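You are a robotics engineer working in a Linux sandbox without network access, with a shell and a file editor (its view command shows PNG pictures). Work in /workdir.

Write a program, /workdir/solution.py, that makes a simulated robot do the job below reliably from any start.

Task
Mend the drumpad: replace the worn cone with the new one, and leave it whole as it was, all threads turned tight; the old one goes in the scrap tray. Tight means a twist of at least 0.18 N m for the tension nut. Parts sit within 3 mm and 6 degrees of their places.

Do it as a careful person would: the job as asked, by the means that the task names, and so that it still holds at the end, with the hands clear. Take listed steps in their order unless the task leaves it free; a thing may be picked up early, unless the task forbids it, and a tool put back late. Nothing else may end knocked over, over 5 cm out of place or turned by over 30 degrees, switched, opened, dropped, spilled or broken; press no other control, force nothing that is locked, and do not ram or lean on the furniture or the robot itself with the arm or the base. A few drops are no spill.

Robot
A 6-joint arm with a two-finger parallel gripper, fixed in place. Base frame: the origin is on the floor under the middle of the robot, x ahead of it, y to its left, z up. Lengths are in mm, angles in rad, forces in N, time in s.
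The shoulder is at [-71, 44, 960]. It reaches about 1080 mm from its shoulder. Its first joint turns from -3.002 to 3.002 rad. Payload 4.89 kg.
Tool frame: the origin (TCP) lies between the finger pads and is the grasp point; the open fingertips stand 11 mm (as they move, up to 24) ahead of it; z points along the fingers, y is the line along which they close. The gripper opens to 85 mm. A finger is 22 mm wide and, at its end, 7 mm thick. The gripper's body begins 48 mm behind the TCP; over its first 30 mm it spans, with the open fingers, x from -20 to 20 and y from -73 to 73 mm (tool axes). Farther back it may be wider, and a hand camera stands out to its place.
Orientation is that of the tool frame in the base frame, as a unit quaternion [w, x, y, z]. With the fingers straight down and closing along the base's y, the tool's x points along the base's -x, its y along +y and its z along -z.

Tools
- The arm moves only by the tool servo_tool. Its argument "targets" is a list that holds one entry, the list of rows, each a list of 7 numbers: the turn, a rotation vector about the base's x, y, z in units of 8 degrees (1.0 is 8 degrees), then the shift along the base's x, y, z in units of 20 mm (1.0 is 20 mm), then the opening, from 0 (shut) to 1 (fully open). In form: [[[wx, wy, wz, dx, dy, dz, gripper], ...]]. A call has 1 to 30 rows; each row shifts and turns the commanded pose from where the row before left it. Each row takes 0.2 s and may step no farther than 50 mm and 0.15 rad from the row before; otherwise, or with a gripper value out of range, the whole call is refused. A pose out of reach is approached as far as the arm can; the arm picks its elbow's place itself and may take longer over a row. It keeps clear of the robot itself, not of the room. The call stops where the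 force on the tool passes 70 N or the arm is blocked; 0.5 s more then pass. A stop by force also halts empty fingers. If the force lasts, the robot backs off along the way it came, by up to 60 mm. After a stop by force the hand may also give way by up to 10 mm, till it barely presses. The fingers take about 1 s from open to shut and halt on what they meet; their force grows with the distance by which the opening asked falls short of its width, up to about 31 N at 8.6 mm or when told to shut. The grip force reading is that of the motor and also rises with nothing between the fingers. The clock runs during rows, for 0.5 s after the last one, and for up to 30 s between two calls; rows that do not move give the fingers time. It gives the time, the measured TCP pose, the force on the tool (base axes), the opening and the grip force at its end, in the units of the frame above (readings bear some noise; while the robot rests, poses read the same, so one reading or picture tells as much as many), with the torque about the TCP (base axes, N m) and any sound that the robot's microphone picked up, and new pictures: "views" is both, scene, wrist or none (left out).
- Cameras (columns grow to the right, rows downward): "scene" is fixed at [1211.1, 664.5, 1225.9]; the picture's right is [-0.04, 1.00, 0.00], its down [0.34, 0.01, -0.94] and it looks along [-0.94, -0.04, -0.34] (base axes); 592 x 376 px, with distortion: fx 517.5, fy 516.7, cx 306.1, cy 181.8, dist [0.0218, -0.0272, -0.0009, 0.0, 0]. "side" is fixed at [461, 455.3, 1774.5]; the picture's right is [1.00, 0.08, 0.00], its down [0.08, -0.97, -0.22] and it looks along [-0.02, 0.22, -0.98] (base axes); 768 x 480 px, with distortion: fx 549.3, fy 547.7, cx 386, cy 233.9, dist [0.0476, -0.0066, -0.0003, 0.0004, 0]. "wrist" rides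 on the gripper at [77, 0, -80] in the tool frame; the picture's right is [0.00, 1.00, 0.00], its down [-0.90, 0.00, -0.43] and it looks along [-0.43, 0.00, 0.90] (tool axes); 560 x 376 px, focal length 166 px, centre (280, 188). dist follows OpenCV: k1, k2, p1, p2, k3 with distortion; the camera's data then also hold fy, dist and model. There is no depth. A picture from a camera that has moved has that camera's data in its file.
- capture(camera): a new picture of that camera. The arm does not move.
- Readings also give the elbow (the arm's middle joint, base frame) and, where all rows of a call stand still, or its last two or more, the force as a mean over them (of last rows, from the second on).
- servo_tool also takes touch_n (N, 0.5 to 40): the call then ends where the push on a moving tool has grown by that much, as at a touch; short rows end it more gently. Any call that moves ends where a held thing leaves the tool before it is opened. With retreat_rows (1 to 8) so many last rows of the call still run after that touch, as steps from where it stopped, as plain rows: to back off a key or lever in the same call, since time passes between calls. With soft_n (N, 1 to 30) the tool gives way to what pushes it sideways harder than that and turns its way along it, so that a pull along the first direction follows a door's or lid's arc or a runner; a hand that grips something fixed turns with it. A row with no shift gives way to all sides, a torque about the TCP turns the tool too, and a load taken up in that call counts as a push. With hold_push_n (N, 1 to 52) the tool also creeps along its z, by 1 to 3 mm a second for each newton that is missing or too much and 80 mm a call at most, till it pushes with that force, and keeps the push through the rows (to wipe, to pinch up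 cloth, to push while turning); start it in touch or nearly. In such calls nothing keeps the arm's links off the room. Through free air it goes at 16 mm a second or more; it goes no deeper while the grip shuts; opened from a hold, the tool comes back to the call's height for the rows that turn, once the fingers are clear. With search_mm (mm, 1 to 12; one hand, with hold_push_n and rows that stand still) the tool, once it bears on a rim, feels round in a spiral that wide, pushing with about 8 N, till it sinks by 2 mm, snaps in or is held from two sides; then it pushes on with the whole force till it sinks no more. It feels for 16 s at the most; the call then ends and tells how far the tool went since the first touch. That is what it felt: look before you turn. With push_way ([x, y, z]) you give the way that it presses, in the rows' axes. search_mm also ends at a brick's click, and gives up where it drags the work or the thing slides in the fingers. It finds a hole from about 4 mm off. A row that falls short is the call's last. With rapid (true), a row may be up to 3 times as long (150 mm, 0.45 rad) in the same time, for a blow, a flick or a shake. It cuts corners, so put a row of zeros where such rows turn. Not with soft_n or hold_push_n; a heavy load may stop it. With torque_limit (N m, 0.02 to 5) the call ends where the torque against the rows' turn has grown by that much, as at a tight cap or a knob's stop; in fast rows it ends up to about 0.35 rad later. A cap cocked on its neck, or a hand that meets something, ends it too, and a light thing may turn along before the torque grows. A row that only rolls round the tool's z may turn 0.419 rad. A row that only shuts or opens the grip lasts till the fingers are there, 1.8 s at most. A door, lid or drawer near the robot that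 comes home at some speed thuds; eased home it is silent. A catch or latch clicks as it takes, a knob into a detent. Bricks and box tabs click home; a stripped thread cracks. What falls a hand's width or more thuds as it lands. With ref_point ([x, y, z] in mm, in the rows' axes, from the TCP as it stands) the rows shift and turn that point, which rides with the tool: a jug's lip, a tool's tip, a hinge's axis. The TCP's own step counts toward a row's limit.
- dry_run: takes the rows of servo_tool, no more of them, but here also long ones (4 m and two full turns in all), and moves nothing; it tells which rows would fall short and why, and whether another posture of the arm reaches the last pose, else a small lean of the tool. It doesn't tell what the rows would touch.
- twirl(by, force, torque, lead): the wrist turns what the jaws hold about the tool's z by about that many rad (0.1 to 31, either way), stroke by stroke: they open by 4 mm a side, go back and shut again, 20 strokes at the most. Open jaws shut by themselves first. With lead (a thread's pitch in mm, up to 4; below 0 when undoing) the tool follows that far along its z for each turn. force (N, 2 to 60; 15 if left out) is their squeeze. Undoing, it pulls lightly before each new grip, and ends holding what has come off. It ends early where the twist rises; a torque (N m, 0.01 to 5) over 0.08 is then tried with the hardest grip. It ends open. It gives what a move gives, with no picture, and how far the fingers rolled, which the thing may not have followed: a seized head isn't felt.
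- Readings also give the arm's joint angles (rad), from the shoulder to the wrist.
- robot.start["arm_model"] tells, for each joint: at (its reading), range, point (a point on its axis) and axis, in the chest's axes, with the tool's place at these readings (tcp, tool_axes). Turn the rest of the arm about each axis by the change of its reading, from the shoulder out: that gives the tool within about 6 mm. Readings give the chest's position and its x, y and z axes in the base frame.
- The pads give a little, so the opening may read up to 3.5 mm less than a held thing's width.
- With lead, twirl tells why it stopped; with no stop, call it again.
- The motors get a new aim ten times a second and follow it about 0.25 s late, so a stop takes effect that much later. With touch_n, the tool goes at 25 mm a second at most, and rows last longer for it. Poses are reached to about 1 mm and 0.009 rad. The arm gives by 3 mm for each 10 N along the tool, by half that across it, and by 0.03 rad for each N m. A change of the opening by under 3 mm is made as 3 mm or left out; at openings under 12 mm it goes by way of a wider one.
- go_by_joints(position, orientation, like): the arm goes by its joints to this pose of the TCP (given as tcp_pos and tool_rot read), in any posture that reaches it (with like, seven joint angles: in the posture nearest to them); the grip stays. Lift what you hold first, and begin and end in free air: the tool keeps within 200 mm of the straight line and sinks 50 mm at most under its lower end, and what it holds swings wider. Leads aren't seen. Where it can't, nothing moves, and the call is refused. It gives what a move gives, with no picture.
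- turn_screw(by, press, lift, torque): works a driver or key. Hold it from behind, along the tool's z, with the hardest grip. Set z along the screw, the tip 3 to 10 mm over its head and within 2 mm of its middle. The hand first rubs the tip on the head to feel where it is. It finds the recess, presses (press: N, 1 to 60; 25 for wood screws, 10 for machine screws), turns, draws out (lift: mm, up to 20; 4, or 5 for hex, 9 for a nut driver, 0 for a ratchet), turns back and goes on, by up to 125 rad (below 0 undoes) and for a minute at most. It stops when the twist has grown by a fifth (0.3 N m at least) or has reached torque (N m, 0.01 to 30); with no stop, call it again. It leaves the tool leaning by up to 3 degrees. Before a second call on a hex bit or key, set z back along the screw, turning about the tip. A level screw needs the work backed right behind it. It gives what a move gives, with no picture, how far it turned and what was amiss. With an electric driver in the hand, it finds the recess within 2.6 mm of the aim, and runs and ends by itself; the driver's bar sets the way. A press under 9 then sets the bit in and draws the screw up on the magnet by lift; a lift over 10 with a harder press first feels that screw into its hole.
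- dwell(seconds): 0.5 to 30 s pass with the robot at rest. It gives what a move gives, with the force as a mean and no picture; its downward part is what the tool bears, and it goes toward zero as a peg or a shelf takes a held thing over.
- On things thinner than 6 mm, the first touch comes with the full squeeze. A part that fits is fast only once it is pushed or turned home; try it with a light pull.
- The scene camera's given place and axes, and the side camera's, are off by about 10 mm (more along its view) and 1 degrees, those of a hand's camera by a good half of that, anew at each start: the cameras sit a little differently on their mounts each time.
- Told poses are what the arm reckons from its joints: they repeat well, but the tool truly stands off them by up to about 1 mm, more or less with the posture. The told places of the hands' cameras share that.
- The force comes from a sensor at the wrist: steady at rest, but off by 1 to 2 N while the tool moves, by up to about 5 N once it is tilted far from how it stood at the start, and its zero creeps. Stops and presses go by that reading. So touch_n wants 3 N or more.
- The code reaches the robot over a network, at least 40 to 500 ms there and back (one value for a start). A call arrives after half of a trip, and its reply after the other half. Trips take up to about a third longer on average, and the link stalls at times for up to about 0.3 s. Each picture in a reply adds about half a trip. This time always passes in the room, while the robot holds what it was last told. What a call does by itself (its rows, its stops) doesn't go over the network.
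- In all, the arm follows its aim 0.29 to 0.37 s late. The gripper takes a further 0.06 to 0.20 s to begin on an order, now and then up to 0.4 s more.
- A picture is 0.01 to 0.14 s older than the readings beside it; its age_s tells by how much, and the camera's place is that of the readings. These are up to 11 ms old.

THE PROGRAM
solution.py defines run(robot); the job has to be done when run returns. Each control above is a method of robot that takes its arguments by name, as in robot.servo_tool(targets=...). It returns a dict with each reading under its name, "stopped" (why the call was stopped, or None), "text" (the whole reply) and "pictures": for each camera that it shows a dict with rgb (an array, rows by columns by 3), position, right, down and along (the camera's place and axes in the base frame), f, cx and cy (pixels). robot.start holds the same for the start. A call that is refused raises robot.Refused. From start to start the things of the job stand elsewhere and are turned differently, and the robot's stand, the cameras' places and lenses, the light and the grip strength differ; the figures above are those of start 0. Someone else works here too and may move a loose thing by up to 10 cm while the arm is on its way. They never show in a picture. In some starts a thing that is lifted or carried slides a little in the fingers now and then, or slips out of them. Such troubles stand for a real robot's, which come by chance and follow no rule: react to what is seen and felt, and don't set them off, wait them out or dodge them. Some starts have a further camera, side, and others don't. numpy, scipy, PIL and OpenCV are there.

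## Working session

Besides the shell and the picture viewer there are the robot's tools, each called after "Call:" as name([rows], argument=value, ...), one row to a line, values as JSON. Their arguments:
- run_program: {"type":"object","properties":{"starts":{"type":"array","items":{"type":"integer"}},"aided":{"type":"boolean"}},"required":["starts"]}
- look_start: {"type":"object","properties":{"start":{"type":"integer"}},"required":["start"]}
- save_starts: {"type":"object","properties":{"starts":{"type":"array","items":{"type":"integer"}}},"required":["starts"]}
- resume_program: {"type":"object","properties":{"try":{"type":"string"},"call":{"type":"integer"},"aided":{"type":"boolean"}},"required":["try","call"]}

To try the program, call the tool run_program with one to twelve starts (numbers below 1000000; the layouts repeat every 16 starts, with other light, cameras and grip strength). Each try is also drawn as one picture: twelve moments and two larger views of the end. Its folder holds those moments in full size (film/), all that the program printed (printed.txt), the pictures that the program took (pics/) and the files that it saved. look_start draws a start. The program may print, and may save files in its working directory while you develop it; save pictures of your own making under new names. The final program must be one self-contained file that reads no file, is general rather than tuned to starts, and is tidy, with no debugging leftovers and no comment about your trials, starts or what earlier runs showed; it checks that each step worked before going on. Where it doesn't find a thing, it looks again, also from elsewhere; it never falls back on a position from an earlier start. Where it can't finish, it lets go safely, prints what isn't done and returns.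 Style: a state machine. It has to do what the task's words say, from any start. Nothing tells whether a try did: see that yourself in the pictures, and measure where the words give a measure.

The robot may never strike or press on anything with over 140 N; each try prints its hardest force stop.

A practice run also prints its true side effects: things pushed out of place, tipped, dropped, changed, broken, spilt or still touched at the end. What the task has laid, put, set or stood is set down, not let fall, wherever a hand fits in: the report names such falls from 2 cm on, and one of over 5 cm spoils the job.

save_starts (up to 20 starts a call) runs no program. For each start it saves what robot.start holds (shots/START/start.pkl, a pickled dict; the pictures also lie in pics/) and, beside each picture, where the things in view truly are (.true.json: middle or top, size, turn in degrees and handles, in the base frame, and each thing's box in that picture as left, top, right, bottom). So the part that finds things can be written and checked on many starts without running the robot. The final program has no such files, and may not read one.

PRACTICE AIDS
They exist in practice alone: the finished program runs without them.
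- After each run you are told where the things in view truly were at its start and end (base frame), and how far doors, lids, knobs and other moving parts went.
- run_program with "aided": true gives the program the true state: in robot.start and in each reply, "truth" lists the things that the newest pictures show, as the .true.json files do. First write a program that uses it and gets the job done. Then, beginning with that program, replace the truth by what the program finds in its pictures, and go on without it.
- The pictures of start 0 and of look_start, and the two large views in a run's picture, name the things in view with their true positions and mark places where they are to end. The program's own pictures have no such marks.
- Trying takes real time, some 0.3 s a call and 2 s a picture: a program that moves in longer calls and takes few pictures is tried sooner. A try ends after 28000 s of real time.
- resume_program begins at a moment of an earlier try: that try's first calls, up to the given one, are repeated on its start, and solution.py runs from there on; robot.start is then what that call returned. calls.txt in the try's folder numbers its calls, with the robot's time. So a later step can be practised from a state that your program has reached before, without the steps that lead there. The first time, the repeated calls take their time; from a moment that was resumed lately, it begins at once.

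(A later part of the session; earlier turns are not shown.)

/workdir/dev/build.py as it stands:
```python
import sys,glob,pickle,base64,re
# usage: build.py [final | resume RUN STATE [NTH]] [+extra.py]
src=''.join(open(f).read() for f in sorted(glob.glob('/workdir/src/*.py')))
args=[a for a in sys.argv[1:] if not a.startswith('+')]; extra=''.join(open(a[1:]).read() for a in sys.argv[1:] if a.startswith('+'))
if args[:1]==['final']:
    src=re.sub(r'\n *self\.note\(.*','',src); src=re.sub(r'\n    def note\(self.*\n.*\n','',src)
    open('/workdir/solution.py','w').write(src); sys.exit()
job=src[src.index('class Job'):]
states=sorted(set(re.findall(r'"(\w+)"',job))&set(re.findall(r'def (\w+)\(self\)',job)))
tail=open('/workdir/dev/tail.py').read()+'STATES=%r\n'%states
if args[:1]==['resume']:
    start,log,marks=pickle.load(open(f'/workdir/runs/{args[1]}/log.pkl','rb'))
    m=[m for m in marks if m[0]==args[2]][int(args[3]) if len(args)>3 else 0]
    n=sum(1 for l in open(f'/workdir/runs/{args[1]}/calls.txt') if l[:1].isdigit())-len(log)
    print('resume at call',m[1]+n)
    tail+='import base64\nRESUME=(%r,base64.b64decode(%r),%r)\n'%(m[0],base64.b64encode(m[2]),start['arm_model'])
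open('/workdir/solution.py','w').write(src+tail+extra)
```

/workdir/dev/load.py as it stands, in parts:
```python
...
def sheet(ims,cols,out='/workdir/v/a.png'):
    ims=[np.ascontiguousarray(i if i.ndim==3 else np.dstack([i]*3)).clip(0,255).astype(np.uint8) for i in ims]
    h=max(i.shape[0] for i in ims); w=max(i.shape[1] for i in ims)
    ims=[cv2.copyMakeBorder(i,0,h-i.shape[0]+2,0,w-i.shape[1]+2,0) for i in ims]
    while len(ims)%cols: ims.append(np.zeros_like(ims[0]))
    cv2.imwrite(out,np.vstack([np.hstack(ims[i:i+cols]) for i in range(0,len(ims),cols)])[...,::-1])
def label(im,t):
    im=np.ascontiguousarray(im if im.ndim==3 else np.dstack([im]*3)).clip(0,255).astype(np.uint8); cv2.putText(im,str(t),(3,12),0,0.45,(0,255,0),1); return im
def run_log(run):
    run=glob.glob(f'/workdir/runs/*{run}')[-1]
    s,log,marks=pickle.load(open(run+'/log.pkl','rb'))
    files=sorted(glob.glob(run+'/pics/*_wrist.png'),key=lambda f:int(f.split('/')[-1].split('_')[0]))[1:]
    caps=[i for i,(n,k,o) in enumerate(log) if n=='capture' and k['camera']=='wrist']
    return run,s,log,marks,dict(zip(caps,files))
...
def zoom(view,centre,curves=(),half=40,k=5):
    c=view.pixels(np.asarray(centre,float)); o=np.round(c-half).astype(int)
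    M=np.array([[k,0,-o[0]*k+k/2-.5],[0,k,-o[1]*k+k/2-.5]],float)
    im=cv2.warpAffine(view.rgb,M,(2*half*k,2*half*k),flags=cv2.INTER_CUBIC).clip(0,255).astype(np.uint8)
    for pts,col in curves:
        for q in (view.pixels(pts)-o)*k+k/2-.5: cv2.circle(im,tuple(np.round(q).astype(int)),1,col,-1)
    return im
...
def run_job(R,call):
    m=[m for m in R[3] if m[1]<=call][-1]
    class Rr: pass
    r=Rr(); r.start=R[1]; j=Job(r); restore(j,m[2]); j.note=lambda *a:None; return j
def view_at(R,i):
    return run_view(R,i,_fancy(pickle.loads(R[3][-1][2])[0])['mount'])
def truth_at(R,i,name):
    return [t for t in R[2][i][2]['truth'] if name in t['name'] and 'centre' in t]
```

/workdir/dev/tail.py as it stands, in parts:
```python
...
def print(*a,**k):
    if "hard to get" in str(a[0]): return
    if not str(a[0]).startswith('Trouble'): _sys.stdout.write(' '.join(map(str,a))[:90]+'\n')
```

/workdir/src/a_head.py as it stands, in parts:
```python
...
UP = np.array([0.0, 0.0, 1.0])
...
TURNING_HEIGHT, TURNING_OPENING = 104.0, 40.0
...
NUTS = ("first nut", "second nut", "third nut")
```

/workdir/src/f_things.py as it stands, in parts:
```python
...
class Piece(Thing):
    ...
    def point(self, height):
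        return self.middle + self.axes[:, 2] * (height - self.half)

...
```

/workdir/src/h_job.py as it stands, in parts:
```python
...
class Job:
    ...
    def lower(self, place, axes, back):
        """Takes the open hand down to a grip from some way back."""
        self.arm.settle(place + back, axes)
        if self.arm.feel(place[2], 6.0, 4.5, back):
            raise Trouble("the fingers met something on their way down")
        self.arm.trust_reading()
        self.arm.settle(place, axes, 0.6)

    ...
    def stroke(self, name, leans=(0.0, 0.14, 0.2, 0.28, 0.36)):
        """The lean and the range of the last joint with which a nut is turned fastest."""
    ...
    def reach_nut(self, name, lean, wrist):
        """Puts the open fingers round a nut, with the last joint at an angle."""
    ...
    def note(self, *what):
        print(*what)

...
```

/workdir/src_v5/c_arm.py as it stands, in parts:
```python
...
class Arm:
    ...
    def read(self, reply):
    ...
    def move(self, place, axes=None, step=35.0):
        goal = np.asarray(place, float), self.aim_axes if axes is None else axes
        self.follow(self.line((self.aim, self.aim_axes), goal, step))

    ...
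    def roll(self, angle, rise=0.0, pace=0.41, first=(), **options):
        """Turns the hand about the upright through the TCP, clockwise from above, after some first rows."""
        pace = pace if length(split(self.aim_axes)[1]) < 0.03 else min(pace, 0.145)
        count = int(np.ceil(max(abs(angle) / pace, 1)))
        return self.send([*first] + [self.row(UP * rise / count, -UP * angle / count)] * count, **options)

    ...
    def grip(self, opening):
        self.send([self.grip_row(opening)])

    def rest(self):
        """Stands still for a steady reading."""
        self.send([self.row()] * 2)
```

```bash
cd /workdir; ls runs/027_start174; cat runs/027_start174/printed.txt | tail -60; cat dev/d1.py; cat dev/load.py
```

```text
calls.txt
film
film.png
log.pkl
notes.txt
pics
printed.txt
solution.py
The drumpad is mended.
import sys,glob,re
for run in sorted(glob.glob(f'/workdir/runs/{sys.argv[1]}_*')):
    out=''
    for l in open(run+'/notes.txt'):
        l=re.sub(' +',' ',l).replace('[ ','[')
        n=l.split('#')[1].split()[0] if '#' in l else ''
        if 'DROP' in l: out+='\n #'+n+' D'
        elif 'TRUTH' in l and out:
            x=re.findall(r'\[([-\d. ]+)\]\s*$',l)[0].split(); t=re.search(r'\], (\d+),',l); out+=' (%.0f,%.0f|%s)'%(float(x[0]),float(x[1]),t and t.group(1))
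        elif ' drag ' in l: out+=' drag'
        elif '!!' in l: out+=' !'+n+l.split("Trouble(")[-1][5:22]
    print(run[-8:],'\n'.join(x[:230] for x in out.split('\n')))
import glob,pickle,json,numpy as np,cv2,time
np.set_printoptions(suppress=True,precision=2,linewidth=200)
for f in sorted(glob.glob('/workdir/src/*.py')): exec(compile(open(f).read(),f,'exec'))
def true_drum(truth):
    h=[t for t in truth if t['name']=='mesh head']
    if not h: return None
    c=np.array(h[0]['centre'][:2]); y=np.radians(h[0]['yaw'])
    return c,y
def start_truth(i):
    out=[]
    for f in glob.glob(f'/workdir/shots/{i}/pics/*.true.json'): out+=json.load(open(f))['things']
    return out
def pic_of(path):
    j=json.load(open(path.replace('.png','.json'))); 
    d={k:(np.array(v) if isinstance(v,list) else v) for k,v in j.items()}
    d['rgb']=cv2.imread(path)[...,::-1].copy(); return d
def sheet(ims,cols,out='/workdir/v/a.png'):
    ims=[np.ascontiguousarray(i if i.ndim==3 else np.dstack([i]*3)).clip(0,255).astype(np.uint8) for i in ims]
    h=max(i.shape[0] for i in ims); w=max(i.shape[1] for i in ims)
    ims=[cv2.copyMakeBorder(i,0,h-i.shape[0]+2,0,w-i.shape[1]+2,0) for i in ims]
    while len(ims)%cols: ims.append(np.zeros_like(ims[0]))
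    cv2.imwrite(out,np.vstack([np.hstack(ims[i:i+cols]) for i in range(0,len(ims),cols)])[...,::-1])
def label(im,t):
    im=np.ascontiguousarray(im if im.ndim==3 else np.dstack([im]*3)).clip(0,255).astype(np.uint8); cv2.putText(im,str(t),(3,12),0,0.45,(0,255,0),1); return im
def run_log(run):
    run=glob.glob(f'/workdir/runs/*{run}')[-1]
    s,log,marks=pickle.load(open(run+'/log.pkl','rb'))
    files=sorted(glob.glob(run+'/pics/*_wrist.png'),key=lambda f:int(f.split('/')[-1].split('_')[0]))[1:]
    caps=[i for i,(n,k,o) in enumerate(log) if n=='capture' and k['camera']=='wrist']
    return run,s,log,marks,dict(zip(caps,files))
def run_view(R,i,mount=None):
    run,s,log,marks,files=R
    w=[o['width'] for n,k,o in log[:i] if 'width' in o][-1]
    if mount is None: mount=pickle.loads(marks[-1][2])[0]['mount']
    p=dict(log[i][2]['pictures']['wrist'],rgb=cv2.imread(files[i])[...,::-1].copy())
    return View(p,mount,w)
def run_bench(R,n=-1):
    b=Bench.__new__(Bench); b.__dict__.update(pickle.loads(R[3][n][2])[1]); return b
def zoom(view,centre,curves=(),half=40,k=5):
    c=view.pixels(np.asarray(centre,float)); o=np.round(c-half).astype(int)
    M=np.array([[k,0,-o[0]*k+k/2-.5],[0,k,-o[1]*k+k/2-.5]],float)
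    im=cv2.warpAffine(view.rgb,M,(2*half*k,2*half*k),flags=cv2.INTER_CUBIC).clip(0,255).astype(np.uint8)
    for pts,col in curves:
        for q in (view.pixels(pts)-o)*k+k/2-.5: cv2.circle(im,tuple(np.round(q).astype(int)),1,col,-1)
    return im
exec(open('/workdir/dev/tail.py').read().split('RESUME=None')[0].replace('np.set_printoptions','dict'))
def run_job(R,call):
    m=[m for m in R[3] if m[1]<=call][-1]
    class Rr: pass
    r=Rr(); r.start=R[1]; j=Job(r); restore(j,m[2]); j.note=lambda *a:None; return j
def view_at(R,i):
    return run_view(R,i,_fancy(pickle.loads(R[3][-1][2])[0])['mount'])
def truth_at(R,i,name):
    return [t for t in R[2][i][2]['truth'] if name in t['name'] and 'centre' in t]
```

```bash
cd /workdir; grep BREAK runs/027_start174/notes.txt; grep -l BREAK runs/*/notes.txt; cat > dev/t1.py <<'E'
import sys
exec(open('/workdir/dev/load.py').read())
R=run_log(sys.argv[1]); log=R[2]
for i in range(int(sys.argv[2]),int(sys.argv[3])):
    n,k,o=log[i]
    if n!='servo_tool': continue
    rows=np.array(k['targets'][0])
    print(i,len(rows),'rot %.2f'%(rows[:,2].sum()*np.radians(8)),'op %.0f'%(rows[-1,6]*85),'w %.3f'%o['joint angles'][-1],'z %.1f'%o['tcp_pos'][2],'T',np.array(o['wrist_torque']),'F',np.array(o['wrist_force']),'%.1f'%o['width'],(o['stopped'] or '')[:30])
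E
python dev/t1.py 027_start174 390 402; python dev/t1.py 027_start174 478 545
```

```text
1378 #509 BREAKAWAY third nut [0.31 0.35 0.24 0.27 0.18 0.14 0.15 0.09 0.09 0.03]
1407 #527 BREAKAWAY second nut [0.19 0.2  0.14 0.1  0.06 0.05 0.03 0.01 0.01 0.03]
1435 #545 BREAKAWAY first nut [0.16 0.11 0.06 0.06 0.05 0.04 0.03 0.04 0.02 0.04]
runs/027_start174/notes.txt
390 16 rot -5.70 op 0 w 2.855 z 843.2 T [0.08 0.11 0.  ] F [ 3.9 -1.6  1.2] 25.7 
391 15 rot 5.71 op 40 w -2.852 z 842.9 T [ 0.12  0.07 -0.03] F [ 0.5 -1.  -1.1] 40.3 
392 16 rot -5.70 op 0 w -0.562 z 843.0 T [ 0.18 -0.26 -0.17] F [ 1.3 -0.1 -1. ] 26.1 stopped in row 9: the torque g
393 2 rot 0.30 op 40 w -0.880 z 844.0 T [ 0.08  0.05 -0.02] F [ 0.2 -0.6 -0.9] 40.3 
394 1 rot -0.02 op 40 w -0.862 z 843.9 T [ 0.11  0.08 -0.03] F [ 0.4 -0.8 -1.3] 40.3 
395 2 rot 0.00 op 40 w -0.862 z 844.0 T [ 0.08  0.09 -0.04] F [ 0.4 -0.7 -1. ] 40.3 
396 1 rot 0.00 op 0 w -0.862 z 844.0 T [ 0.07  0.02 -0.02] F [-0.2 -1.2 -0.9] 25.1 
397 2 rot -0.14 op 0 w -0.735 z 844.0 T [0.09 0.02 0.21] F [-0.2 -0.3 -0.9] 25.1 
398 1 rot -0.04 op 0 w -0.695 z 843.9 T [0.09 0.03 0.24] F [ 0.  -0.4 -0.9] 25.1 
399 1 rot 0.00 op 40 w -0.682 z 843.9 T [ 0.09  0.03 -0.02] F [ 0.2 -0.7 -0.5] 39.9 
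400 2 rot 0.00 op 40 w -0.682 z 865.9 T [ 0.06  0.04 -0.04] F [ 0.  -0.6 -1.3] 39.9 
401 14 rot -0.15 op 46 w -0.602 z 801.8 T [ 0.12  0.05 -0.02] F [ 0.4 -0.9 -0.1] 45.9 
478 16 rot -5.70 op 0 w 2.841 z 843.4 T [0.11 0.2  0.01] F [ 5.3 -0.9  0.9] 26.1 
479 15 rot 5.69 op 40 w -2.840 z 843.3 T [ 0.11  0.09 -0.03] F [ 0.6 -0.9 -0.7] 40.3 
480 16 rot -5.69 op 0 w -0.588 z 843.0 T [ 0.02  0.09 -0.06] F [0.4 2.3 0.2] 24.8 stopped in row 10: the torque 
481 2 rot 0.30 op 40 w -0.951 z 844.2 T [ 0.07  0.11 -0.02] F [ 0.8 -0.6 -0.9] 39.9 
482 1 rot -0.06 op 40 w -0.895 z 844.2 T [ 0.07  0.17 -0.05] F [ 1.1 -0.7 -0.9] 39.9 
483 2 rot 0.00 op 40 w -0.895 z 844.2 T [ 0.08  0.13 -0.06] F [ 0.8 -0.8 -0.7] 39.9 
484 1 rot 0.00 op 0 w -0.897 z 844.3 T [ 0.19  0.14 -0.06] F [ 1.1 -1.6 -0.8] 26.1 
485 2 rot -0.14 op 0 w -0.759 z 844.3 T [0.19 0.08 0.18] F [ 0.6 -1.2 -0.7] 26.1 
486 1 rot -0.05 op 0 w -0.716 z 844.2 T [0.08 0.02 0.22] F [ 0.4 -1.4 -1. ] 26.1 
487 1 rot 0.00 op 40 w -0.705 z 844.2 T [ 0.09  0.13 -0.02] F [ 0.8 -0.7 -0.6] 40.9 
488 2 rot 0.00 op 40 w -0.705 z 866.6 T [ 0.05  0.13 -0.04] F [ 0.7 -0.6 -1. ] 40.9 
489 10 rot 0.76 op 85 w -1.573 z 979.9 T [ 0.1   0.09 -0.01] F [ 0.5 -0.8 -0.8] 85.1 
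491 23 rot -3.14 op 85 w 1.569 z 979.9 T [ 0.07  0.12 -0.04] F [ 0.8 -0.7 -0.8] 85.1 
493 1 rot 0.00 op 85 w 1.569 z 979.9 T [ 0.07  0.08 -0.04] F [ 0.5 -0.6 -0.9] 85.1 
494 13 rot -1.27 op 40 w 2.745 z 874.4 T [0.07 0.17 0.  ] F [ 0.9 -0.7 -0.7] 39.9 
495 1 rot -0.00 op 40 w 2.745 z 864.0 T [ 0.12  0.15 -0.01] F [ 0.9 -0.9 -0.6] 39.9 
496 5 rot 0.00 op 40 w 2.745 z 844.0 T [ 0.08  0.17 -0.01] F [ 1.1 -0.7 -0.6] 39.9 
497 2 rot 0.00 op 40 w 2.745 z 844.0 T [ 0.08  0.17 -0.01] F [ 1.  -0.7 -0.6] 39.9 
498 1 rot 0.00 op 0 w 2.745 z 844.1 T [ 0.24  0.   -0.05] F [ 2.9  0.6 -0.1] 26.1 
499 1 rot 0.04 op 0 w 2.717 z 844.0 T [ 0.14  0.01 -0.32] F [ 2.5 -0.2 -0.3] 26.1 
500 1 rot 0.04 op 0 w 2.679 z 844.0 T [ 0.02  0.07 -0.36] F [2.5 2.2 0. ] 26.1 
501 1 rot 0.04 op 0 w 2.641 z 843.9 T [ 0.    0.27 -0.25] F [1.7 0.3 0. ] 26.1 
502 1 rot 0.04 op 0 w 2.595 z 843.9 T [ 0.01  0.11 -0.28] F [ 0.3 -0.9 -0.2] 26.1 
503 1 rot 0.04 op 0 w 2.553 z 843.9 T [ 0.25  0.03 -0.19] F [ 1.2 -0.5 -0.2] 26.1 
504 1 rot 0.04 op 0 w 2.512 z 843.8 T [ 0.15  0.2  -0.15] F [ 1.1 -0.4  0.2] 26.1 
505 1 rot 0.04 op 0 w 2.471 z 843.8 T [ 0.03  0.   -0.16] F [ 0.2 -2.1 -0.3] 26.1 
506 1 rot 0.04 op 0 w 2.433 z 843.7 T [ 0.29  0.04 -0.1 ] F [ 1.  -0.6 -0.3] 26.1 
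507 1 rot 0.04 op 0 w 2.391 z 843.7 T [ 0.05  0.03 -0.1 ] F [ 0.2 -2.3 -0.5] 26.1 
508 1 rot 0.04 op 0 w 2.349 z 843.7 T [ 0.04  0.08 -0.04] F [ 0.3 -0.9 -0.5] 26.1 
509 1 rot 0.00 op 40 w 2.347 z 843.7 T [ 0.02  0.12 -0.01] F [ 0.8 -0.3 -0.3] 40.3 
510 1 rot -0.00 op 40 w 2.347 z 865.5 T [ 0.02  0.16 -0.04] F [ 1.1 -0.2 -0.9] 40.3 
511 1 rot 0.00 op 40 w 2.347 z 866.0 T [ 0.02  0.14 -0.03] F [ 0.9 -0.3 -1. ] 40.3 
512 11 rot -0.37 op 40 w 2.749 z 873.8 T [ 0.06  0.15 -0.01] F [ 0.9 -0.4 -0.7] 40.3 
513 1 rot -0.00 op 40 w 2.749 z 864.6 T [ 0.09  0.15 -0.01] F [ 0.9 -0.8 -0.6] 40.3 
514 5 rot 0.00 op 40 w 2.747 z 843.9 T [ 0.03  0.06 -0.02] F [ 0.4 -0.4 -0.6] 40.3 
515 2 rot 0.00 op 40 w 2.747 z 844.0 T [ 0.04  0.04 -0.02] F [ 0.3 -0.4 -0.8] 40.3 
516 1 rot 0.00 op 0 w 2.749 z 844.1 T [-0.05  0.06 -0.02] F [2.5 1.7 0.2] 25.7 
517 1 rot 0.04 op 0 w 2.721 z 844.1 T [ 0.13  0.15 -0.21] F [3.7 2.4 0.6] 25.7 
518 1 rot 0.04 op 0 w 2.681 z 844.1 T [ 0.02  0.07 -0.22] F [ 1.2 -1.3 -0.7] 25.7 
519 1 rot 0.04 op 0 w 2.639 z 844.1 T [-0.05  0.12 -0.16] F [ 1.  -1.3 -0.6] 25.7 
520 1 rot 0.04 op 0 w 2.595 z 844.0 T [-0.07  0.12 -0.12] F [ 0.6 -0.2 -0.9] 25.7 
521 1 rot 0.04 op 0 w 2.555 z 844.0 T [-0.15  0.18 -0.08] F [ 0.7 -0.4 -0.3] 25.7 
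522 1 rot 0.04 op 0 w 2.510 z 844.0 T [-0.01  0.1  -0.07] F [ 0.7 -1.4 -0.8] 25.7 
523 1 rot 0.04 op 0 w 2.475 z 844.0 T [ 0.02  0.12 -0.05] F [ 0.6 -0.4 -0.7] 25.7 
524 1 rot 0.04 op 0 w 2.431 z 844.0 T [ 0.    0.13 -0.03] F [ 0.6 -0.2 -0.3] 25.7 
525 1 rot 0.04 op 0 w 2.396 z 844.0 T [ 0.05  0.19 -0.03] F [ 1.3 -0.6 -0.4] 25.7 
526 1 rot 0.04 op 0 w 2.351 z 844.0 T [ 0.09  0.14 -0.05] F [ 0.7 -0.8 -0.7] 25.7 
527 1 rot 0.00 op 40 w 2.351 z 844.0 T [ 0.04  0.15 -0.03] F [ 0.9 -0.5 -0.7] 40.3 
528 1 rot -0.00 op 40 w 2.351 z 866.2 T [ 0.1   0.14 -0.03] F [ 0.9 -0.7 -1.1] 40.3 
529 1 rot 0.00 op 40 w 2.351 z 866.4 T [ 0.11  0.11 -0.04] F [ 0.6 -0.8 -1.3] 40.3 
530 11 rot -0.24 op 40 w 2.747 z 874.1 T [ 0.04  0.06 -0.02] F [ 0.4 -0.5 -0.1] 40.3 
531 1 rot -0.00 op 40 w 2.747 z 864.2 T [0.05 0.11 0.  ] F [ 0.7 -0.5 -0.4] 40.3 
532 5 rot 0.00 op 40 w 2.747 z 843.7 T [0.03 0.12 0.  ] F [ 0.8 -0.3 -0.6] 40.3 
533 2 rot 0.00 op 40 w 2.747 z 843.8 T [0.03 0.12 0.  ] F [ 0.8 -0.4 -0.5] 40.3 
534 1 rot 0.00 op 0 w 2.747 z 843.9 T [ 0.12 -0.08  0.02] F [ 2.3  0.3 -0.4] 25.7 
535 1 rot 0.04 op 0 w 2.716 z 843.8 T [-0.02  0.14 -0.16] F [ 1.4 -0.2 -0.8] 25.7 
536 1 rot 0.04 op 0 w 2.672 z 843.8 T [ 0.08  0.23 -0.11] F [ 1.  -0.7 -0.7] 25.1 
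537 1 rot 0.04 op 0 w 2.637 z 843.8 T [ 0.08 -0.01 -0.06] F [ 0.7 -0.5 -0.9] 25.1 
538 1 rot 0.04 op 0 w 2.594 z 843.7 T [ 0.09  0.14 -0.06] F [1.1 0.9 0.5] 25.1 
539 1 rot 0.04 op 0 w 2.557 z 843.7 T [ 0.08  0.17 -0.05] F [ 0.5 -1.1 -0.8] 25.1 
540 1 rot 0.04 op 0 w 2.512 z 843.7 T [ 0.04  0.09 -0.04] F [ 0.4 -0.6 -0.2] 25.1 
541 1 rot 0.04 op 0 w 2.477 z 843.7 T [ 0.06  0.16 -0.03] F [ 1.  -0.7 -0.4] 25.1 
542 1 rot 0.04 op 0 w 2.429 z 843.7 T [ 0.11  0.16 -0.04] F [ 0.8 -1.  -0.7] 25.1 
543 1 rot 0.04 op 0 w 2.396 z 843.7 T [ 0.05  0.16 -0.02] F [ 1.  -0.5 -1.4] 25.1 
544 1 rot 0.04 op 0 w 2.351 z 843.7 T [ 0.12  0.09 -0.04] F [ 0.5 -1.  -0.5] 25.1 
```

```bash
cd /workdir; cat > dev/x_torque2.py <<'E'

def HOOK(job):
    arm=job.arm
    def steps(n,a):
        out=[]
        for k in range(n):
            arm.roll(a,pace=0.06); out.append(arm.twist)
            if 'crack' in arm.reply['text'].lower(): job.note('CRACK',arm.reply['text'][-200:])
        return np.round(out,2)
    def undo_nut():
        for i,name in enumerate(NUTS):
            lean,low,high=job.stroke(name); job.reach_nut(name,lean,(low+high)/2-0.3); arm.rest(); job.note('IDLE',name,lean,arm.twist); arm.grip(0.0); job.note('GRIPPED',arm.twist,arm.squeeze)
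            job.note('UNDO',str(steps(12,-0.04)))
            if i==0: job.note('REDO',str(steps(13,0.04))); arm.grip(TURNING_OPENING); arm.grip(0.0); job.note('UNDO',str(steps(12,-0.04))); job.note('REDO',str(steps(12,0.04)))
            if i==2: job.note('REDO',str(steps(24,0.06))); arm.grip(TURNING_OPENING); arm.grip(0.0); job.note('UNDO',str(steps(20,-0.06)))
            arm.grip(TURNING_OPENING); arm.move(arm.aim+UP*22)
        return None
    job.undo_nut=undo_nut
E
python dev/build.py +dev/x_torque2.py
```

```text
(no output)
```

Call:
run_program(starts=[176,177,178], aided=true)

```text
start 176: the program ran to its end; ended at 246 s after 171 calls; force stops 0; side effects: none; picture: runs/028_start176/film.png
truly, at the start (base frame, mm): new cone middle [273.0, 581.0, 758.0], turned 146.0 degrees; mesh head middle [436.0, 717.0, 800.0], turned 45.0 degrees; drum hoop middle [428.0, 725.0, 806.0], turned 45.0 degrees; tension nut middle [365.0, 788.0, 817.0], turned 45.0 degrees; tension nut middle [410.0, 620.0, 817.0], turned 45.0 degrees; tension nut middle [532.0, 743.0, 817.0], turned 45.0 degrees; scrap tray top [411.0, 542.0, 744.0], turned 21.0 degrees
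truly, at the end (base frame, mm): new cone middle [273.0, 581.0, 758.0], turned 146.0 degrees; mesh head middle [436.0, 717.0, 800.0], turned 45.0 degrees; drum hoop middle [428.0, 725.0, 806.0], turned 45.0 degrees; tension nut middle [365.0, 788.0, 817.0], turned 42.0 degrees; tension nut middle [410.0, 620.0, 818.0], turned 73.0 degrees; tension nut middle [532.0, 743.0, 818.0], turned 91.0 degrees; scrap tray top [411.0, 542.0, 744.0], turned 21.0 degrees; scrap tray middle [411.0, 542.0, 755.0], turned 21.0 degrees; leaflet middle [252.0, 911.0, 873.0], turned 49.0 degrees

start 177: the program ran to its end; ended at 254 s after 175 calls; force stops 0; side effects: none; picture: runs/028_start177/film.png
truly, at the start (base frame, mm): new cone middle [805.0, 383.0, 758.0], turned 97.0 degrees; mesh head middle [865.0, 299.0, 800.0], turned 0.0 degrees; drum hoop middle [865.0, 310.0, 806.0], turned 0.0 degrees; tension nut middle [865.0, 399.0, 817.0], turned 0.0 degrees; tension nut middle [778.0, 249.0, 817.0], turned 0.0 degrees; tension nut middle [952.0, 249.0, 817.0], turned 0.0 degrees; scrap tray top [707.0, 295.0, 744.0], turned -95.0 degrees; scrap tray middle [707.0, 295.0, 755.0], turned -95.0 degrees
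truly, at the end (base frame, mm): new cone middle [805.0, 383.0, 758.0], turned 97.0 degrees; mesh head middle [865.0, 299.0, 800.0], turned 0.0 degrees; drum hoop middle [865.0, 310.0, 806.0], turned 0.0 degrees; tension nut middle [865.0, 399.0, 817.0], turned -3.0 degrees; tension nut middle [778.0, 249.0, 818.0], turned 27.0 degrees; tension nut middle [952.0, 249.0, 818.0], turned 29.0 degrees; scrap tray top [707.0, 295.0, 744.0], turned -95.0 degrees; scrap tray middle [707.0, 295.0, 755.0], turned -95.0 degrees; leaflet middle [906.0, 562.0, 873.0], turned 1.0 degrees

start 178: the program ran to its end; ended at 204 s after 171 calls; force stops 0; side effects: none; picture: runs/028_start178/film.png
truly, at the start (base frame, mm): new cone middle [531.0, 594.0, 758.0], turned -108.0 degrees; mesh head middle [400.0, 682.0, 800.0], turned 45.0 degrees; drum hoop middle [392.0, 690.0, 806.0], turned 45.0 degrees; tension nut middle [330.0, 752.0, 817.0], turned 45.0 degrees; tension nut middle [374.0, 585.0, 817.0], turned 45.0 degrees; tension nut middle [497.0, 708.0, 817.0], turned 45.0 degrees; scrap tray top [298.0, 585.0, 744.0], turned -55.0 degrees
truly, at the end (base frame, mm): new cone middle [531.0, 594.0, 758.0], turned -108.0 degrees; mesh head middle [400.0, 682.0, 800.0], turned 45.0 degrees; drum hoop middle [392.0, 690.0, 806.0], turned 45.0 degrees; tension nut middle [330.0, 752.0, 817.0], turned 40.0 degrees; tension nut middle [374.0, 585.0, 818.0], turned 72.0 degrees; tension nut middle [497.0, 708.0, 818.0], turned 89.0 degrees; scrap tray top [298.0, 585.0, 744.0], turned -55.0 degrees; scrap tray middle [298.0, 585.0, 755.0], turned -55.0 degrees; leaflet middle [195.0, 833.0, 873.0], turned 45.0 degrees
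```

```bash
cd /workdir; for r in runs/028_*; do echo $r; grep -A2 -E 'IDLE|GRIPPED|UNDO|REDO|CRACK' $r/notes.txt | grep -v '^--' | sed 's/  */ /g' | cut -c1-220; done
```

```text
runs/028_start176
 56 #26 IDLE first nut 0.0 -0.02
 58 #27 GRIPPED -0.05 40.2
 73 #39 UNDO [0.11 0.07 0.06 0.05 0. 0.01 0.01 0.01 0.01 0.02 0.01 0.03]
 88 #52 REDO [-0.03 -0.05 -0.04 -0.04 -0.05 -0.06 -0.02 -0.05 -0.07 -0.12 -0.1 -0.14 -0.16]
 107 #66 UNDO [0.13 0.1 0.08 0.04 0.03 0.01 0.02 0.01 0. 0.01 0.01 0.02]
 122 #78 REDO [-0.02 -0.03 -0.03 -0.02 -0.04 -0.04 -0.06 -0.09 -0.11 -0.14 -0.16 -0.18]
 140 #90 IDLE second nut 0.0 -0.03
 141 #91 GRIPPED 0.01 39.9
 156 #103 UNDO [0.06 0.05 0.03 0.02 0.03 0. 0.02 0.02 0.03 0.01 0.02 0.01]
 168 #110 IDLE third nut 0.0 -0.01
 170 #111 GRIPPED 0.02 39.5
 185 #123 UNDO [ 0.05 0.05 0. 0.02 0.02 0.02 0.02 0.01 0.03 0.01 -0.01 0.01]
 214 #147 REDO [-0.05 -0.03 -0.04 -0.05 -0.03 -0.04 -0.07 -0.08 -0.12 -0.17 -0.2 -0.25 -0.27 -0.33 -0.36 -0.4 -0.43 -0.49 -0.42 -0.36 -0.33 -0.24 -0.21 -0.1 ]
 243 #169 UNDO [ 0.33 0.29 0.27 0.22 0.16 0.1 0.08 0.05 0.04 0.03 0. 0.02 0.03 0.04 0.01 0.01 -0.01 0.01 0. 0.02]
runs/028_start177
 74 #35 IDLE first nut 0.0 0.01
 76 #36 GRIPPED -0.02 33.9
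 90 #48 UNDO [0.1 0.09 0.07 0.05 0.04 0.02 0.04 0.02 0.02 0.03 0.03 0.03]
 106 #61 REDO [-0.03 -0.02 -0.01 -0.02 -0.04 -0.01 -0.01 -0.04 -0.07 -0.09 -0.12 -0.13 -0.14]
 124 #75 UNDO [0.13 0.11 0.09 0.06 0.05 0.04 0.02 0.04 0.05 0.03 0.05 0.04]
 138 #87 REDO [-0.01 -0.02 -0.01 -0.02 -0.02 -0.03 -0.04 -0.05 -0.1 -0.11 -0.14 -0.15]
 150 #94 IDLE second nut 0.0 0.0
 152 #95 GRIPPED 0.04 34.1
 166 #107 UNDO [0.07 0.05 0.03 0.03 0.03 0.02 0.04 0.03 0.04 0.03 0.02 0.03]
 178 #114 IDLE third nut 0.28 0.05
 180 #115 GRIPPED 0.0 33.3
 194 #127 UNDO [0.11 0.09 0.07 0.05 0.06 0.11 0.08 0.07 0.07 0.06 0.07 0.07]
 223 #151 REDO [ 0.01 0. 0.02 0.02 0.01 0.01 -0.03 -0.05 -0.07 -0.11 -0.16 -0.23 -0.22 -0.21 -0.17 -0.1 -0.2 -0.33 -0.39 -0.41 -0.44 -0.37 -0.33 -0.32]
 250 #173 UNDO [0.24 0.2 0.14 0.26 0.37 0.34 0.29 0.29 0.13 0.15 0.14 0.11 0.1 0.09 0.07 0.09 0.07 0.1 0.09 0.08]
runs/028_start178
 50 #28 IDLE first nut 0.0 -0.01
 52 #29 GRIPPED 0.01 41.0
 64 #41 UNDO [0.05 0.06 0.05 0.02 0.02 0.02 0. 0.02 0. 0.01 0.01 0. ]
 77 #54 REDO [-0.04 -0.04 -0.04 -0.05 -0.03 -0.04 -0.03 -0.03 -0.08 -0.09 -0.12 -0.12 -0.18]
 92 #68 UNDO [ 0.12 0.03 0.04 -0.01 0.03 0.03 0.01 0.03 0.02 0.02 0.02 0.01]
 104 #80 REDO [-0.02 -0.03 -0.03 -0.03 -0.04 -0.04 -0.02 -0.08 -0.08 -0.17 -0.19 -0.23]
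 114 #87 IDLE second nut 0.0 -0.02
 116 #88 GRIPPED 0.01 40.7
 127 #100 UNDO [0.05 0.04 0. 0.01 0.01 0.01 0.03 0.02 0. 0.01 0.01 0. ]
 141 #110 IDLE third nut 0.0 -0.01
 142 #111 GRIPPED 0.02 41.6
 154 #123 UNDO [0.08 0.03 0.02 0.01 0.01 0.01 0.03 0.02 0.03 0.02 0.03 0.01]
 178 #147 REDO [-0.04 -0.05 -0.05 -0.03 -0.04 -0.04 -0.08 -0.1 -0.13 -0.18 -0.18 -0.23 -0.28 -0.31 -0.36 -0.41 -0.41 -0.44 -0.42 -0.39 -0.34 -0.27 -0.22 -0.15]
 201 #169 UNDO [0.4 0.33 0.21 0.19 0.15 0.11 0.1 0.08 0.05 0.02 0.03 0.01 0.03 0.02 0.01 0.02 0.03 0.02 0.03 0.02]
```

```bash
cd /workdir; for s in 170 171 172 173 175; do echo == $s; sed -n '/DROP/,$p' runs/027_start$s/notes.txt | grep -E 'DROP|TRUTH|grip |!!|drag |close' | sed 's/  */ /g' | cut -c1-150 | head -22; done
```

```text
== 170
 607 #207 DROP worn cone [-153.191 -99.109] 118.438
 643 #221 close [330.024 822.702 778.4 ] 0.0 0.0 0.375
 643 #221 TRUTH ([249.0, 627.0, 761.0], 90, 28.0) [ 0.354 -0.353]
 643 #221 grip worn cone 13.98 -0.0 0.0 50.0
 650 #224 !! take_piece Trouble('the grip on the worn cone reads 23.2 mm')
 677 #237 close [249.274 626.702 760.9 ] 1.571 -1.077 0.48
 677 #237 TRUTH ([249.0, 627.0, 761.0], 90, 28.0) [-195.233 -82.099]
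 685 #241 grip new cone 13.994 -0.0 0.0 50.0
 704 #252 DROP new cone [-116.408 56.423] 114.951
 735 #266 close [262.024 742.952 753.498] 2.15 -1.501 0.468
 735 #266 TRUTH ([262.0, 745.0, 754.0], 126, 59.0) [-104.11 -8.796]
 735 #266 drag [262.024 742.952 753.498] -1.501 [-31.92 -2.264 0. ] -0.0
 770 #281 close [252.814 740.32 753.498] 2.15 -1.047 0.555
 770 #281 TRUTH ([252.0, 742.0, 754.0], 125, 38.0) [-112.49 -4.156]
 770 #281 grip new cone -21.107 -0.0 2.15 56.0
 806 #300 grip new cone 12.827 -0.95 2.15 50.0
 865 #328 close [147.774 720.452 757.4 ] 0.0 0.0 0.582
 865 #328 TRUTH ([148.0, 721.0, 758.0], 0, 159.0) [-200.891 55.956]
 865 #328 grip new cone 13.98 -0.0 0.0 50.0
 879 #334 DROP new cone [-36.881 16.445] 125.179
 910 #348 close [281.524 833.702 759.9 ] 1.571 -4.189 0.264
 910 #348 TRUTH ([281.0, 834.0, 769.0], 90, 27.0) [-26.217 41.686]
== 171
 373 #161 DROP worn cone [-20.344 -15.83 ] 125.583
 402 #175 close [308.079 666.238 757.498] 2.15 -0.272 0.248
 412 #181 close [293.499 716.296 779.4 ] 0.0 0.0 0.318
 412 #181 TRUTH ([301.0, 666.0, 769.0], 90, 178.0) [-0.015 -0.964]
 412 #181 grip worn cone 13.981 -0.0 0.0 50.0
 417 #183 !! take_piece Trouble('the fingers met something on their way down')
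 449 #196 close [308.079 665.738 757.498] 2.15 -0.362 0.241
 459 #202 close [293.329 716.988 779.4 ] 0.0 0.0 0.299
 459 #202 TRUTH ([301.0, 665.0, 768.0], 113, 178.0) [ 0.354 -0.353]
 467 #206 grip worn cone 13.995 -0.0 0.0 50.0
 475 #212 !! take_piece Trouble('the grip on the worn cone reads 23.2 mm')
 498 #225 close [299.829 672.238 761.4 ] 0.0 0.0 0.241
 510 #231 close [ 39.079 525.238 754.498] 2.15 -0.03 0.141
 530 #241 close [299.829 671.738 761.4 ] 0.0 0.0 0.252
 530 #241 TRUTH ([301.0, 665.0, 768.0], 113, 178.0) [-27.011 -36.972]
 537 #245 grip worn cone -15.175 0.35 0.0 50.0
 555 #252 !! take_piece Trouble('the fingers met something on their way down')
 586 #265 close [299.329 672.238 761.4 ] 0.0 0.0 0.242
 597 #271 close [299.829 672.238 761.4 ] 0.0 0.0 0.231
 617 #281 close [300.079 671.488 761.4 ] 0.0 0.0 0.249
 626 #287 close [300.079 671.488 761.4 ] 0.0 0.0 0.252
 626 #287 TRUTH ([301.0, 665.0, 768.0], 113, 178.0) [-27.011 -37.326]
== 172
 366 #156 DROP worn cone [-37.846 -16.091] 120.426
 396 #170 close [364.433 790.732 779.4 ] 0.0 0.0 0.327
 396 #170 TRUTH ([354.0, 747.0, 773.0], 15, -143.0) [1.763 1.772]
 396 #170 grip worn cone 13.98 -0.0 0.0 50.0
 405 #178 !! take_piece Trouble('the grip on the worn cone reads 23.1 mm')
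 428 #191 close [350.183 742.232 757.498] 2.15 -1.923 0.236
 439 #197 close [119.183 591.482 757.9 ] 1.571 -2.316 0.149
 459 #207 close [764.433 914.232 757.9 ] 1.571 -3.857 0.2
 471 #213 close [349.433 742.982 757.498] 2.15 -1.961 0.216
 490 #223 close [764.683 883.482 757.9 ] 1.571 -0.815 0.214
 502 #229 close [169.433 541.982 757.9 ] 1.571 -2.386 0.148
 523 #239 close [349.933 741.732 757.498] 2.15 -1.841 0.242
 534 #245 close [ 72.683 629.982 754.498] 2.15 -2.124 0.096
 554 #255 close [364.683 788.982 779.4 ] 0.0 0.0 0.363
 554 #255 TRUTH ([354.0, 747.0, 773.0], 15, -143.0) [0.706 0.355]
 561 #259 grip worn cone 13.995 -0.0 0.0 50.0
 566 #261 !! take_piece Trouble('the fingers met something on their way down')
 596 #274 close [365.183 789.482 779.4 ] 0.0 0.0 0.338
 596 #274 TRUTH ([353.0, 745.0, 773.0], 15, -142.0) [1.413 0.357]
 604 #278 grip worn cone 13.994 -0.0 0.0 50.0
 609 #280 !! take_piece Trouble('the fingers met something on their way down')
 640 #293 close [364.433 787.732 779.4 ] 0.0 0.0 0.338
== 173
 387 #155 DROP worn cone [-99.587 15.097] 121.48
 422 #169 close [274.364 635.955 753.898] 2.15 -2.88 0.418
 422 #169 TRUTH ([275.0, 635.0, 754.0], 125, 170.0) [-121.619 55.514]
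 422 #169 drag [274.364 635.955 753.898] -2.88 [ 8.258 -30.916 0. ] -0.0
 463 #184 close [274.114 637.455 753.898] 2.15 -2.91 0.445
 463 #184 TRUTH ([275.0, 636.0, 754.0], 126, 165.0) [-120.735 56.752]
 463 #184 drag [274.114 637.455 753.898] -2.91 [ 7.327 -31.15 0. ] -0.15
 506 #200 close [275.277 631.88 753.898] 2.15 -3.273 0.417
 506 #200 TRUTH ([276.0, 631.0, 754.0], 125, -163.0) [-123.855 51.987]
 506 #200 drag [275.277 631.88 753.898] -3.273 [ -4.231 -31.719 0. ] -0.0
 546 #215 close [271.114 623.205 753.898] 2.15 -3.827 0.415
 546 #215 TRUTH ([272.0, 622.0, 754.0], 125, -139.0) [-132.934 48.797]
 546 #215 drag [271.114 623.205 753.898] -3.827 [-20.275 -24.757 0. ] -0.0
 586 #230 close [262.364 618.205 757.898] 2.15 -4.381 0.344
 586 #230 TRUTH ([263.0, 617.0, 754.0], 125, -134.0) [-142.656 51.45 ]
 586 #230 drag [262.364 618.205 757.898] -4.381 [-30.263 -10.4 0. ] -0.0
 630 #246 close [401.864 679.455 778.8 ] 0.0 0.0 0.247
 642 #252 close [ 99.864 530.955 757.3 ] 1.571 -0.815 0.124
 663 #262 close [401.614 679.455 778.8 ] 0.0 0.0 0.285
 663 #262 TRUTH ([251.0, 617.0, 754.0], 125, -79.0) [-0.884 -3.712]
 663 #262 grip worn cone 13.98 -0.0 0.0 50.0
 671 #265 !! take_piece Trouble('the grip on the worn cone reads 23.0 mm')
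== 175
 431 #152 DROP worn cone [-134.173 -70.957] 122.606
 466 #166 close [631.5 277.031 762.8 ] 0.0 0.0 0.394
 466 #166 TRUTH ([631.0, 277.0, 762.0], 0, -126.0) [-133.975 -71.405]
 466 #166 grip new cone 12.94 -0.0 0.0 50.0
 488 #176 DROP new cone [-22.396 9.532] 108.529
 524 #190 close [765.385 347.15 779.8 ] 0.0 0.0 0.298
 524 #190 TRUTH ([720.0, 376.0, 769.0], 90, -78.0) [-0.06 -1.343]
 524 #190 grip new cone 13.981 -0.0 0.0 50.0
 533 #195 !! take_piece Trouble('the fingers met something on their way down')
 570 #208 close [717.444 394.743 757.898] 2.15 -4.289 0.209
 584 #214 close [764.885 344.9 779.8 ] 0.0 0.0 0.281
 584 #214 TRUTH ([722.0, 375.0, 769.0], 90, -79.0) [-0.56 -3.593]
 593 #218 grip new cone 13.994 -0.0 0.0 50.0
 606 #225 !! take_piece Trouble('the grip on the new cone reads 23.3 mm')
 635 #238 close [722.444 384.743 761.3 ] 1.571 -0.685 0.205
 659 #248 close [717.194 379.493 761.3 ] 1.571 -0.524 0.202
 682 #258 close [726.194 364.743 761.3 ] 1.571 1.471 0.236
 704 #268 close [726.944 365.743 761.3 ] 1.571 1.409 0.248
 728 #278 close [721.694 384.243 761.3 ] 1.571 -0.655 0.2
 743 #284 close [765.635 347.9 779.8 ] 0.0 0.0 0.278
 743 #284 TRUTH ([722.0, 375.0, 769.0], 90, -79.0) [ 0.191 -0.593]
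 752 #288 grip new cone 13.925 -0.0 0.0 50.0
```

```bash
cd /workdir; cat dev/v1.py dev/sub.py; cat dev/plan.py | head -60
```

```text
exec(open('/workdir/dev/load.py').read())
import re,sys
run,frm=sys.argv[1],int(sys.argv[2]); t=np.array(eval(sys.argv[3])); R=run_log(run); ims=[]
for l in open(R[0]+'/notes.txt'):
    if ' close ' in l:
        n=int(re.search(r'#(\d+)',l).group(1)); p=np.array(re.search(r'\[(.*?)\]',l).group(1).split(),float)
        if n>frm and length(p[:2]-t[:2])<60 and len(ims)<12:
            print(re.sub(' +',' ',l.strip()))
            for i in [i for i in sorted(R[4]) if i<n][-3:]: ims.append(label(zoom(view_at(R,i),t,half=32,k=4),i))
sheet(ims,6)
def sub(f,a,b,n=1):
    f='/workdir/src/'+[x for x in __import__('os').listdir('/workdir/src') if x.startswith(f)][0]
    s=open(f).read(); assert s.count(a)==n,(f,a,s.count(a)); open(f,'w').write(s.replace(a,b))

def cut(f,start,end,new):
    p='/workdir/src/'+[x for x in __import__('os').listdir('/workdir/src') if x.startswith(f)][0]; s=open(p).read(); i=s.index(start); j=s.index(end,i) if end else len(s); open(p,'w').write(s[:i]+new+s[j:])
exec(open('/workdir/dev/load.py').read())
import sys
FOOT={0:170,1:163,2:156,3:184,4:175,5:168,6:149,7:135,8:161,9:168,10:138,11:157,12:165,13:129,14:150,15:177}
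class R: pass
def make(i):
    s=pickle.load(open(f'/workdir/shots/{i}/start.pkl','rb')); T=start_truth(i)+start_truth(i+16)+start_truth(i+32); c,yaw=true_drum(T)
    for f in glob.glob(f'/workdir/runs/*_start{i}/views.pkl'):
        for v in pickle.load(open(f,'rb')): T+=v[4]
    r=R(); r.start=s; j=Job(r); b=j.bench=Bench.__new__(Bench); j.note=lambda *a:None
    b.centre,b.table,b.back,b.foot,b.slant,b.left,b.front,b.right=c,740.,yaw+np.pi/2,FOOT[i],0.,295,200,378
    b.build()
    for t in (b.seat,b.in_cup(Cone('worn cone','ochre')),*(b.on_stud(n,0.) for n in NUTS)): b.put(t)
    t=[t for t in T if t['name']=='scrap tray'][0]; b.put(Tray('tray',b.point(np.array((t.get('centre') or t['top'])[:2])),np.radians(t['yaw'])))
    b.put(Cone('new cone','blue').resting(b.point(np.array([t for t in T if t['name']=='new cone'][0]['centre'][:2]))))
    return j
def put_hand(j,p,ax):
    a=j.arm; a.place=a.aim=np.array(p); a.axes=a.aim_axes=ax; a.wrist=a.wrist_for(p,ax)
def fake(j):
    j.tops=[]
    def follow(poses):
        j.tops.append(max(p[2] for p,a in poses)-740)
        for p,ax in poses:
            if j.arm.reach_left(p,ax)<1 or abs(j.arm.wrist_for(p,ax))>3: print('   !! bad pose',j.arm.reach_left(p,ax),j.arm.wrist_for(p,ax)); break
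        put_hand(j,*poses[-1])
    j.arm.follow=follow; j.arm.holds=lambda:True
def take(j,name,lean=None):
    m,p,ax,_,pc=max(j.grips(j.bench.things[name],lean),key=lambda g:g[0]); j.arm.opening=j.arm.width=pc.OPENING
    j.travel(p+UP*30,ax); put_hand(j,p,ax); j.hold(pc); put_hand(j,p+UP*14,ax); j.arm.width=26; j.arm.opening=0
    return f'[{m:.0f} {lean_of(ax):.2f}]'
def drop(j,load,rest=None,above=28):
    j.carry(load,above); p,ax=j.hand_for(load); put_hand(j,p+UP*45,ax); j.held=None; j.bench.put(rest or load); return f'^{j.tops[-1]:.0f}'
def draw(j,label_,hands=()):
    b=j.bench
    im=np.full((330,470,3),255,np.uint8); px=lambda p:tuple(np.round(((np.asarray(p)[:2]-b.centre)@b.frame*(1,-1)+(310,200))*0.72).astype(int))
    cv2.rectangle(im,(11,int((200-b.foot)*.72)),(500,288),(0,0,0))
    for n,P in b.posts.items():
        for q in P: cv2.circle(im,px(q),int(q[2]*.72),{'tr':(255,0,0),'ne':(0,0,255)}.get(n[:2],(90,90,90)),1)
    for (p,ax),o in hands:
        for q in p+hand_points(o)@ax.T:
            if q[2]<p[2]+100: cv2.circle(im,px(q),1,(0,160,0),-1)
    return label(im,label_)
def to_parked(j):
    b=j.bench; L=lambda p:np.round((p[:2]-b.centre)@b.frame); out=''
    for n in NUTS:
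        st=j.stroke(n); p,ax=j.turning_pose(n,st[0],st[1]); put_hand(j,p,ax); j.hold(b.on_stud(n,6.)); put_hand(j,p+UP*16,ax); j.arm.width=26; j.arm.opening=0
        load,rest=j.spot_aside(); out+=f' {np.array(st)} {L(load.middle)}'+drop(j,load); j.done()
    j.done()
    while j.make_room()=='choose':
        n=j.errands[0][0]; out+=' CLEAR '+n+take(j,n); load,rest=j.spot_aside(); out+=f'{L(load.middle)}'+drop(j,load); j.done()
    p,ax=j.hand_for(b.seat,j.pinch_for(b.seat)); put_hand(j,p,ax); j.hold(b.seat); put_hand(j,p+UP*42,ax); j.arm.width=10
    out+=" room%.0f"%j.pinch_room(b.seat,j.grasp)+" ang%.0f"%np.degrees(wrap(bearing(p-b.seat.middle)-b.back)); h=j.place_aside(j.held); out+=f'\n    head {L(h.middle)} {np.degrees(wrap(h.way-b.back)):.0f}'+drop(j,h); j.done()
    return out
if __name__=='__main__':
  ims=[]
  for i in range(16):
    t0=time.time(); j=make(i); b=j.bench; fake(j); out=f'{i}:'
    try:
        out+=to_parked(j); h=b.things['stack']
        ims.append(draw(j,i,[(j.hand_for(h),30)]))
        out+=' worn'+take(j,'worn cone')+drop(j,j.upright_at(b.things['tray'].middle+UP*4),above=60)
```

```bash
cd /workdir; cat > dev/v2.py <<'E'
exec(open('/workdir/dev/load.py').read())
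import sys
ims=[]
for run,n,name in (('027_start171',175,'worn cone'),('027_start172',191,'worn cone'),('027_start175',208,'new cone'),('027_start170',348,'new cone'),('027_start173',169,'worn cone'),('027_start170',221,'worn cone')):
    R=run_log(run); j=run_job(R,n)
    for i in [i for i in sorted(R[4]) if i<n][-3:]:
        t=truth_at(R,i,name); 
        c=np.array(t[0]['centre']) if t and n!=221 else j.bench.point(j.bench.centre,30)
        ims.append(label(zoom(view_at(R,i),c,half=50,k=2),'%s %d'%(run[-3:],i)))
    print(run,t)
sheet(ims,6)
E
python dev/v2.py
```

```text
027_start171 [{'name': 'worn cone', 'centre': [301.0, 666.0, 769.0], 'size': [35.0, 35.0, 36.0], 'yaw': 178.0, 'tilt': 90, 'foot_top_z': [747.0, 790.0]}]
027_start172 [{'name': 'worn cone', 'centre': [354.0, 747.0, 773.0], 'size': [35.0, 35.0, 36.0], 'yaw': -143.0, 'tilt': 15, 'foot_top_z': [751.0, 795.0]}]
027_start175 [{'name': 'new cone', 'centre': [722.0, 375.0, 769.0], 'size': [35.0, 35.0, 36.0], 'yaw': -79.0, 'tilt': 90, 'foot_top_z': [747.0, 790.0]}]
027_start170 [{'name': 'new cone', 'centre': [281.0, 834.0, 769.0], 'size': [35.0, 35.0, 36.0], 'yaw': 27.0, 'tilt': 90, 'foot_top_z': [747.0, 790.0]}]
027_start173 [{'name': 'worn cone', 'centre': [275.0, 635.0, 754.0], 'size': [35.0, 35.0, 36.0], 'yaw': 170.0, 'tilt': 125, 'foot_top_z': [726.0, 782.0]}]
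027_start170 [{'name': 'worn cone', 'centre': [249.0, 627.0, 761.0], 'size': [35.0, 35.0, 36.0], 'yaw': 28.0, 'tilt': 90, 'foot_top_z': [736.0, 786.0]}]
```

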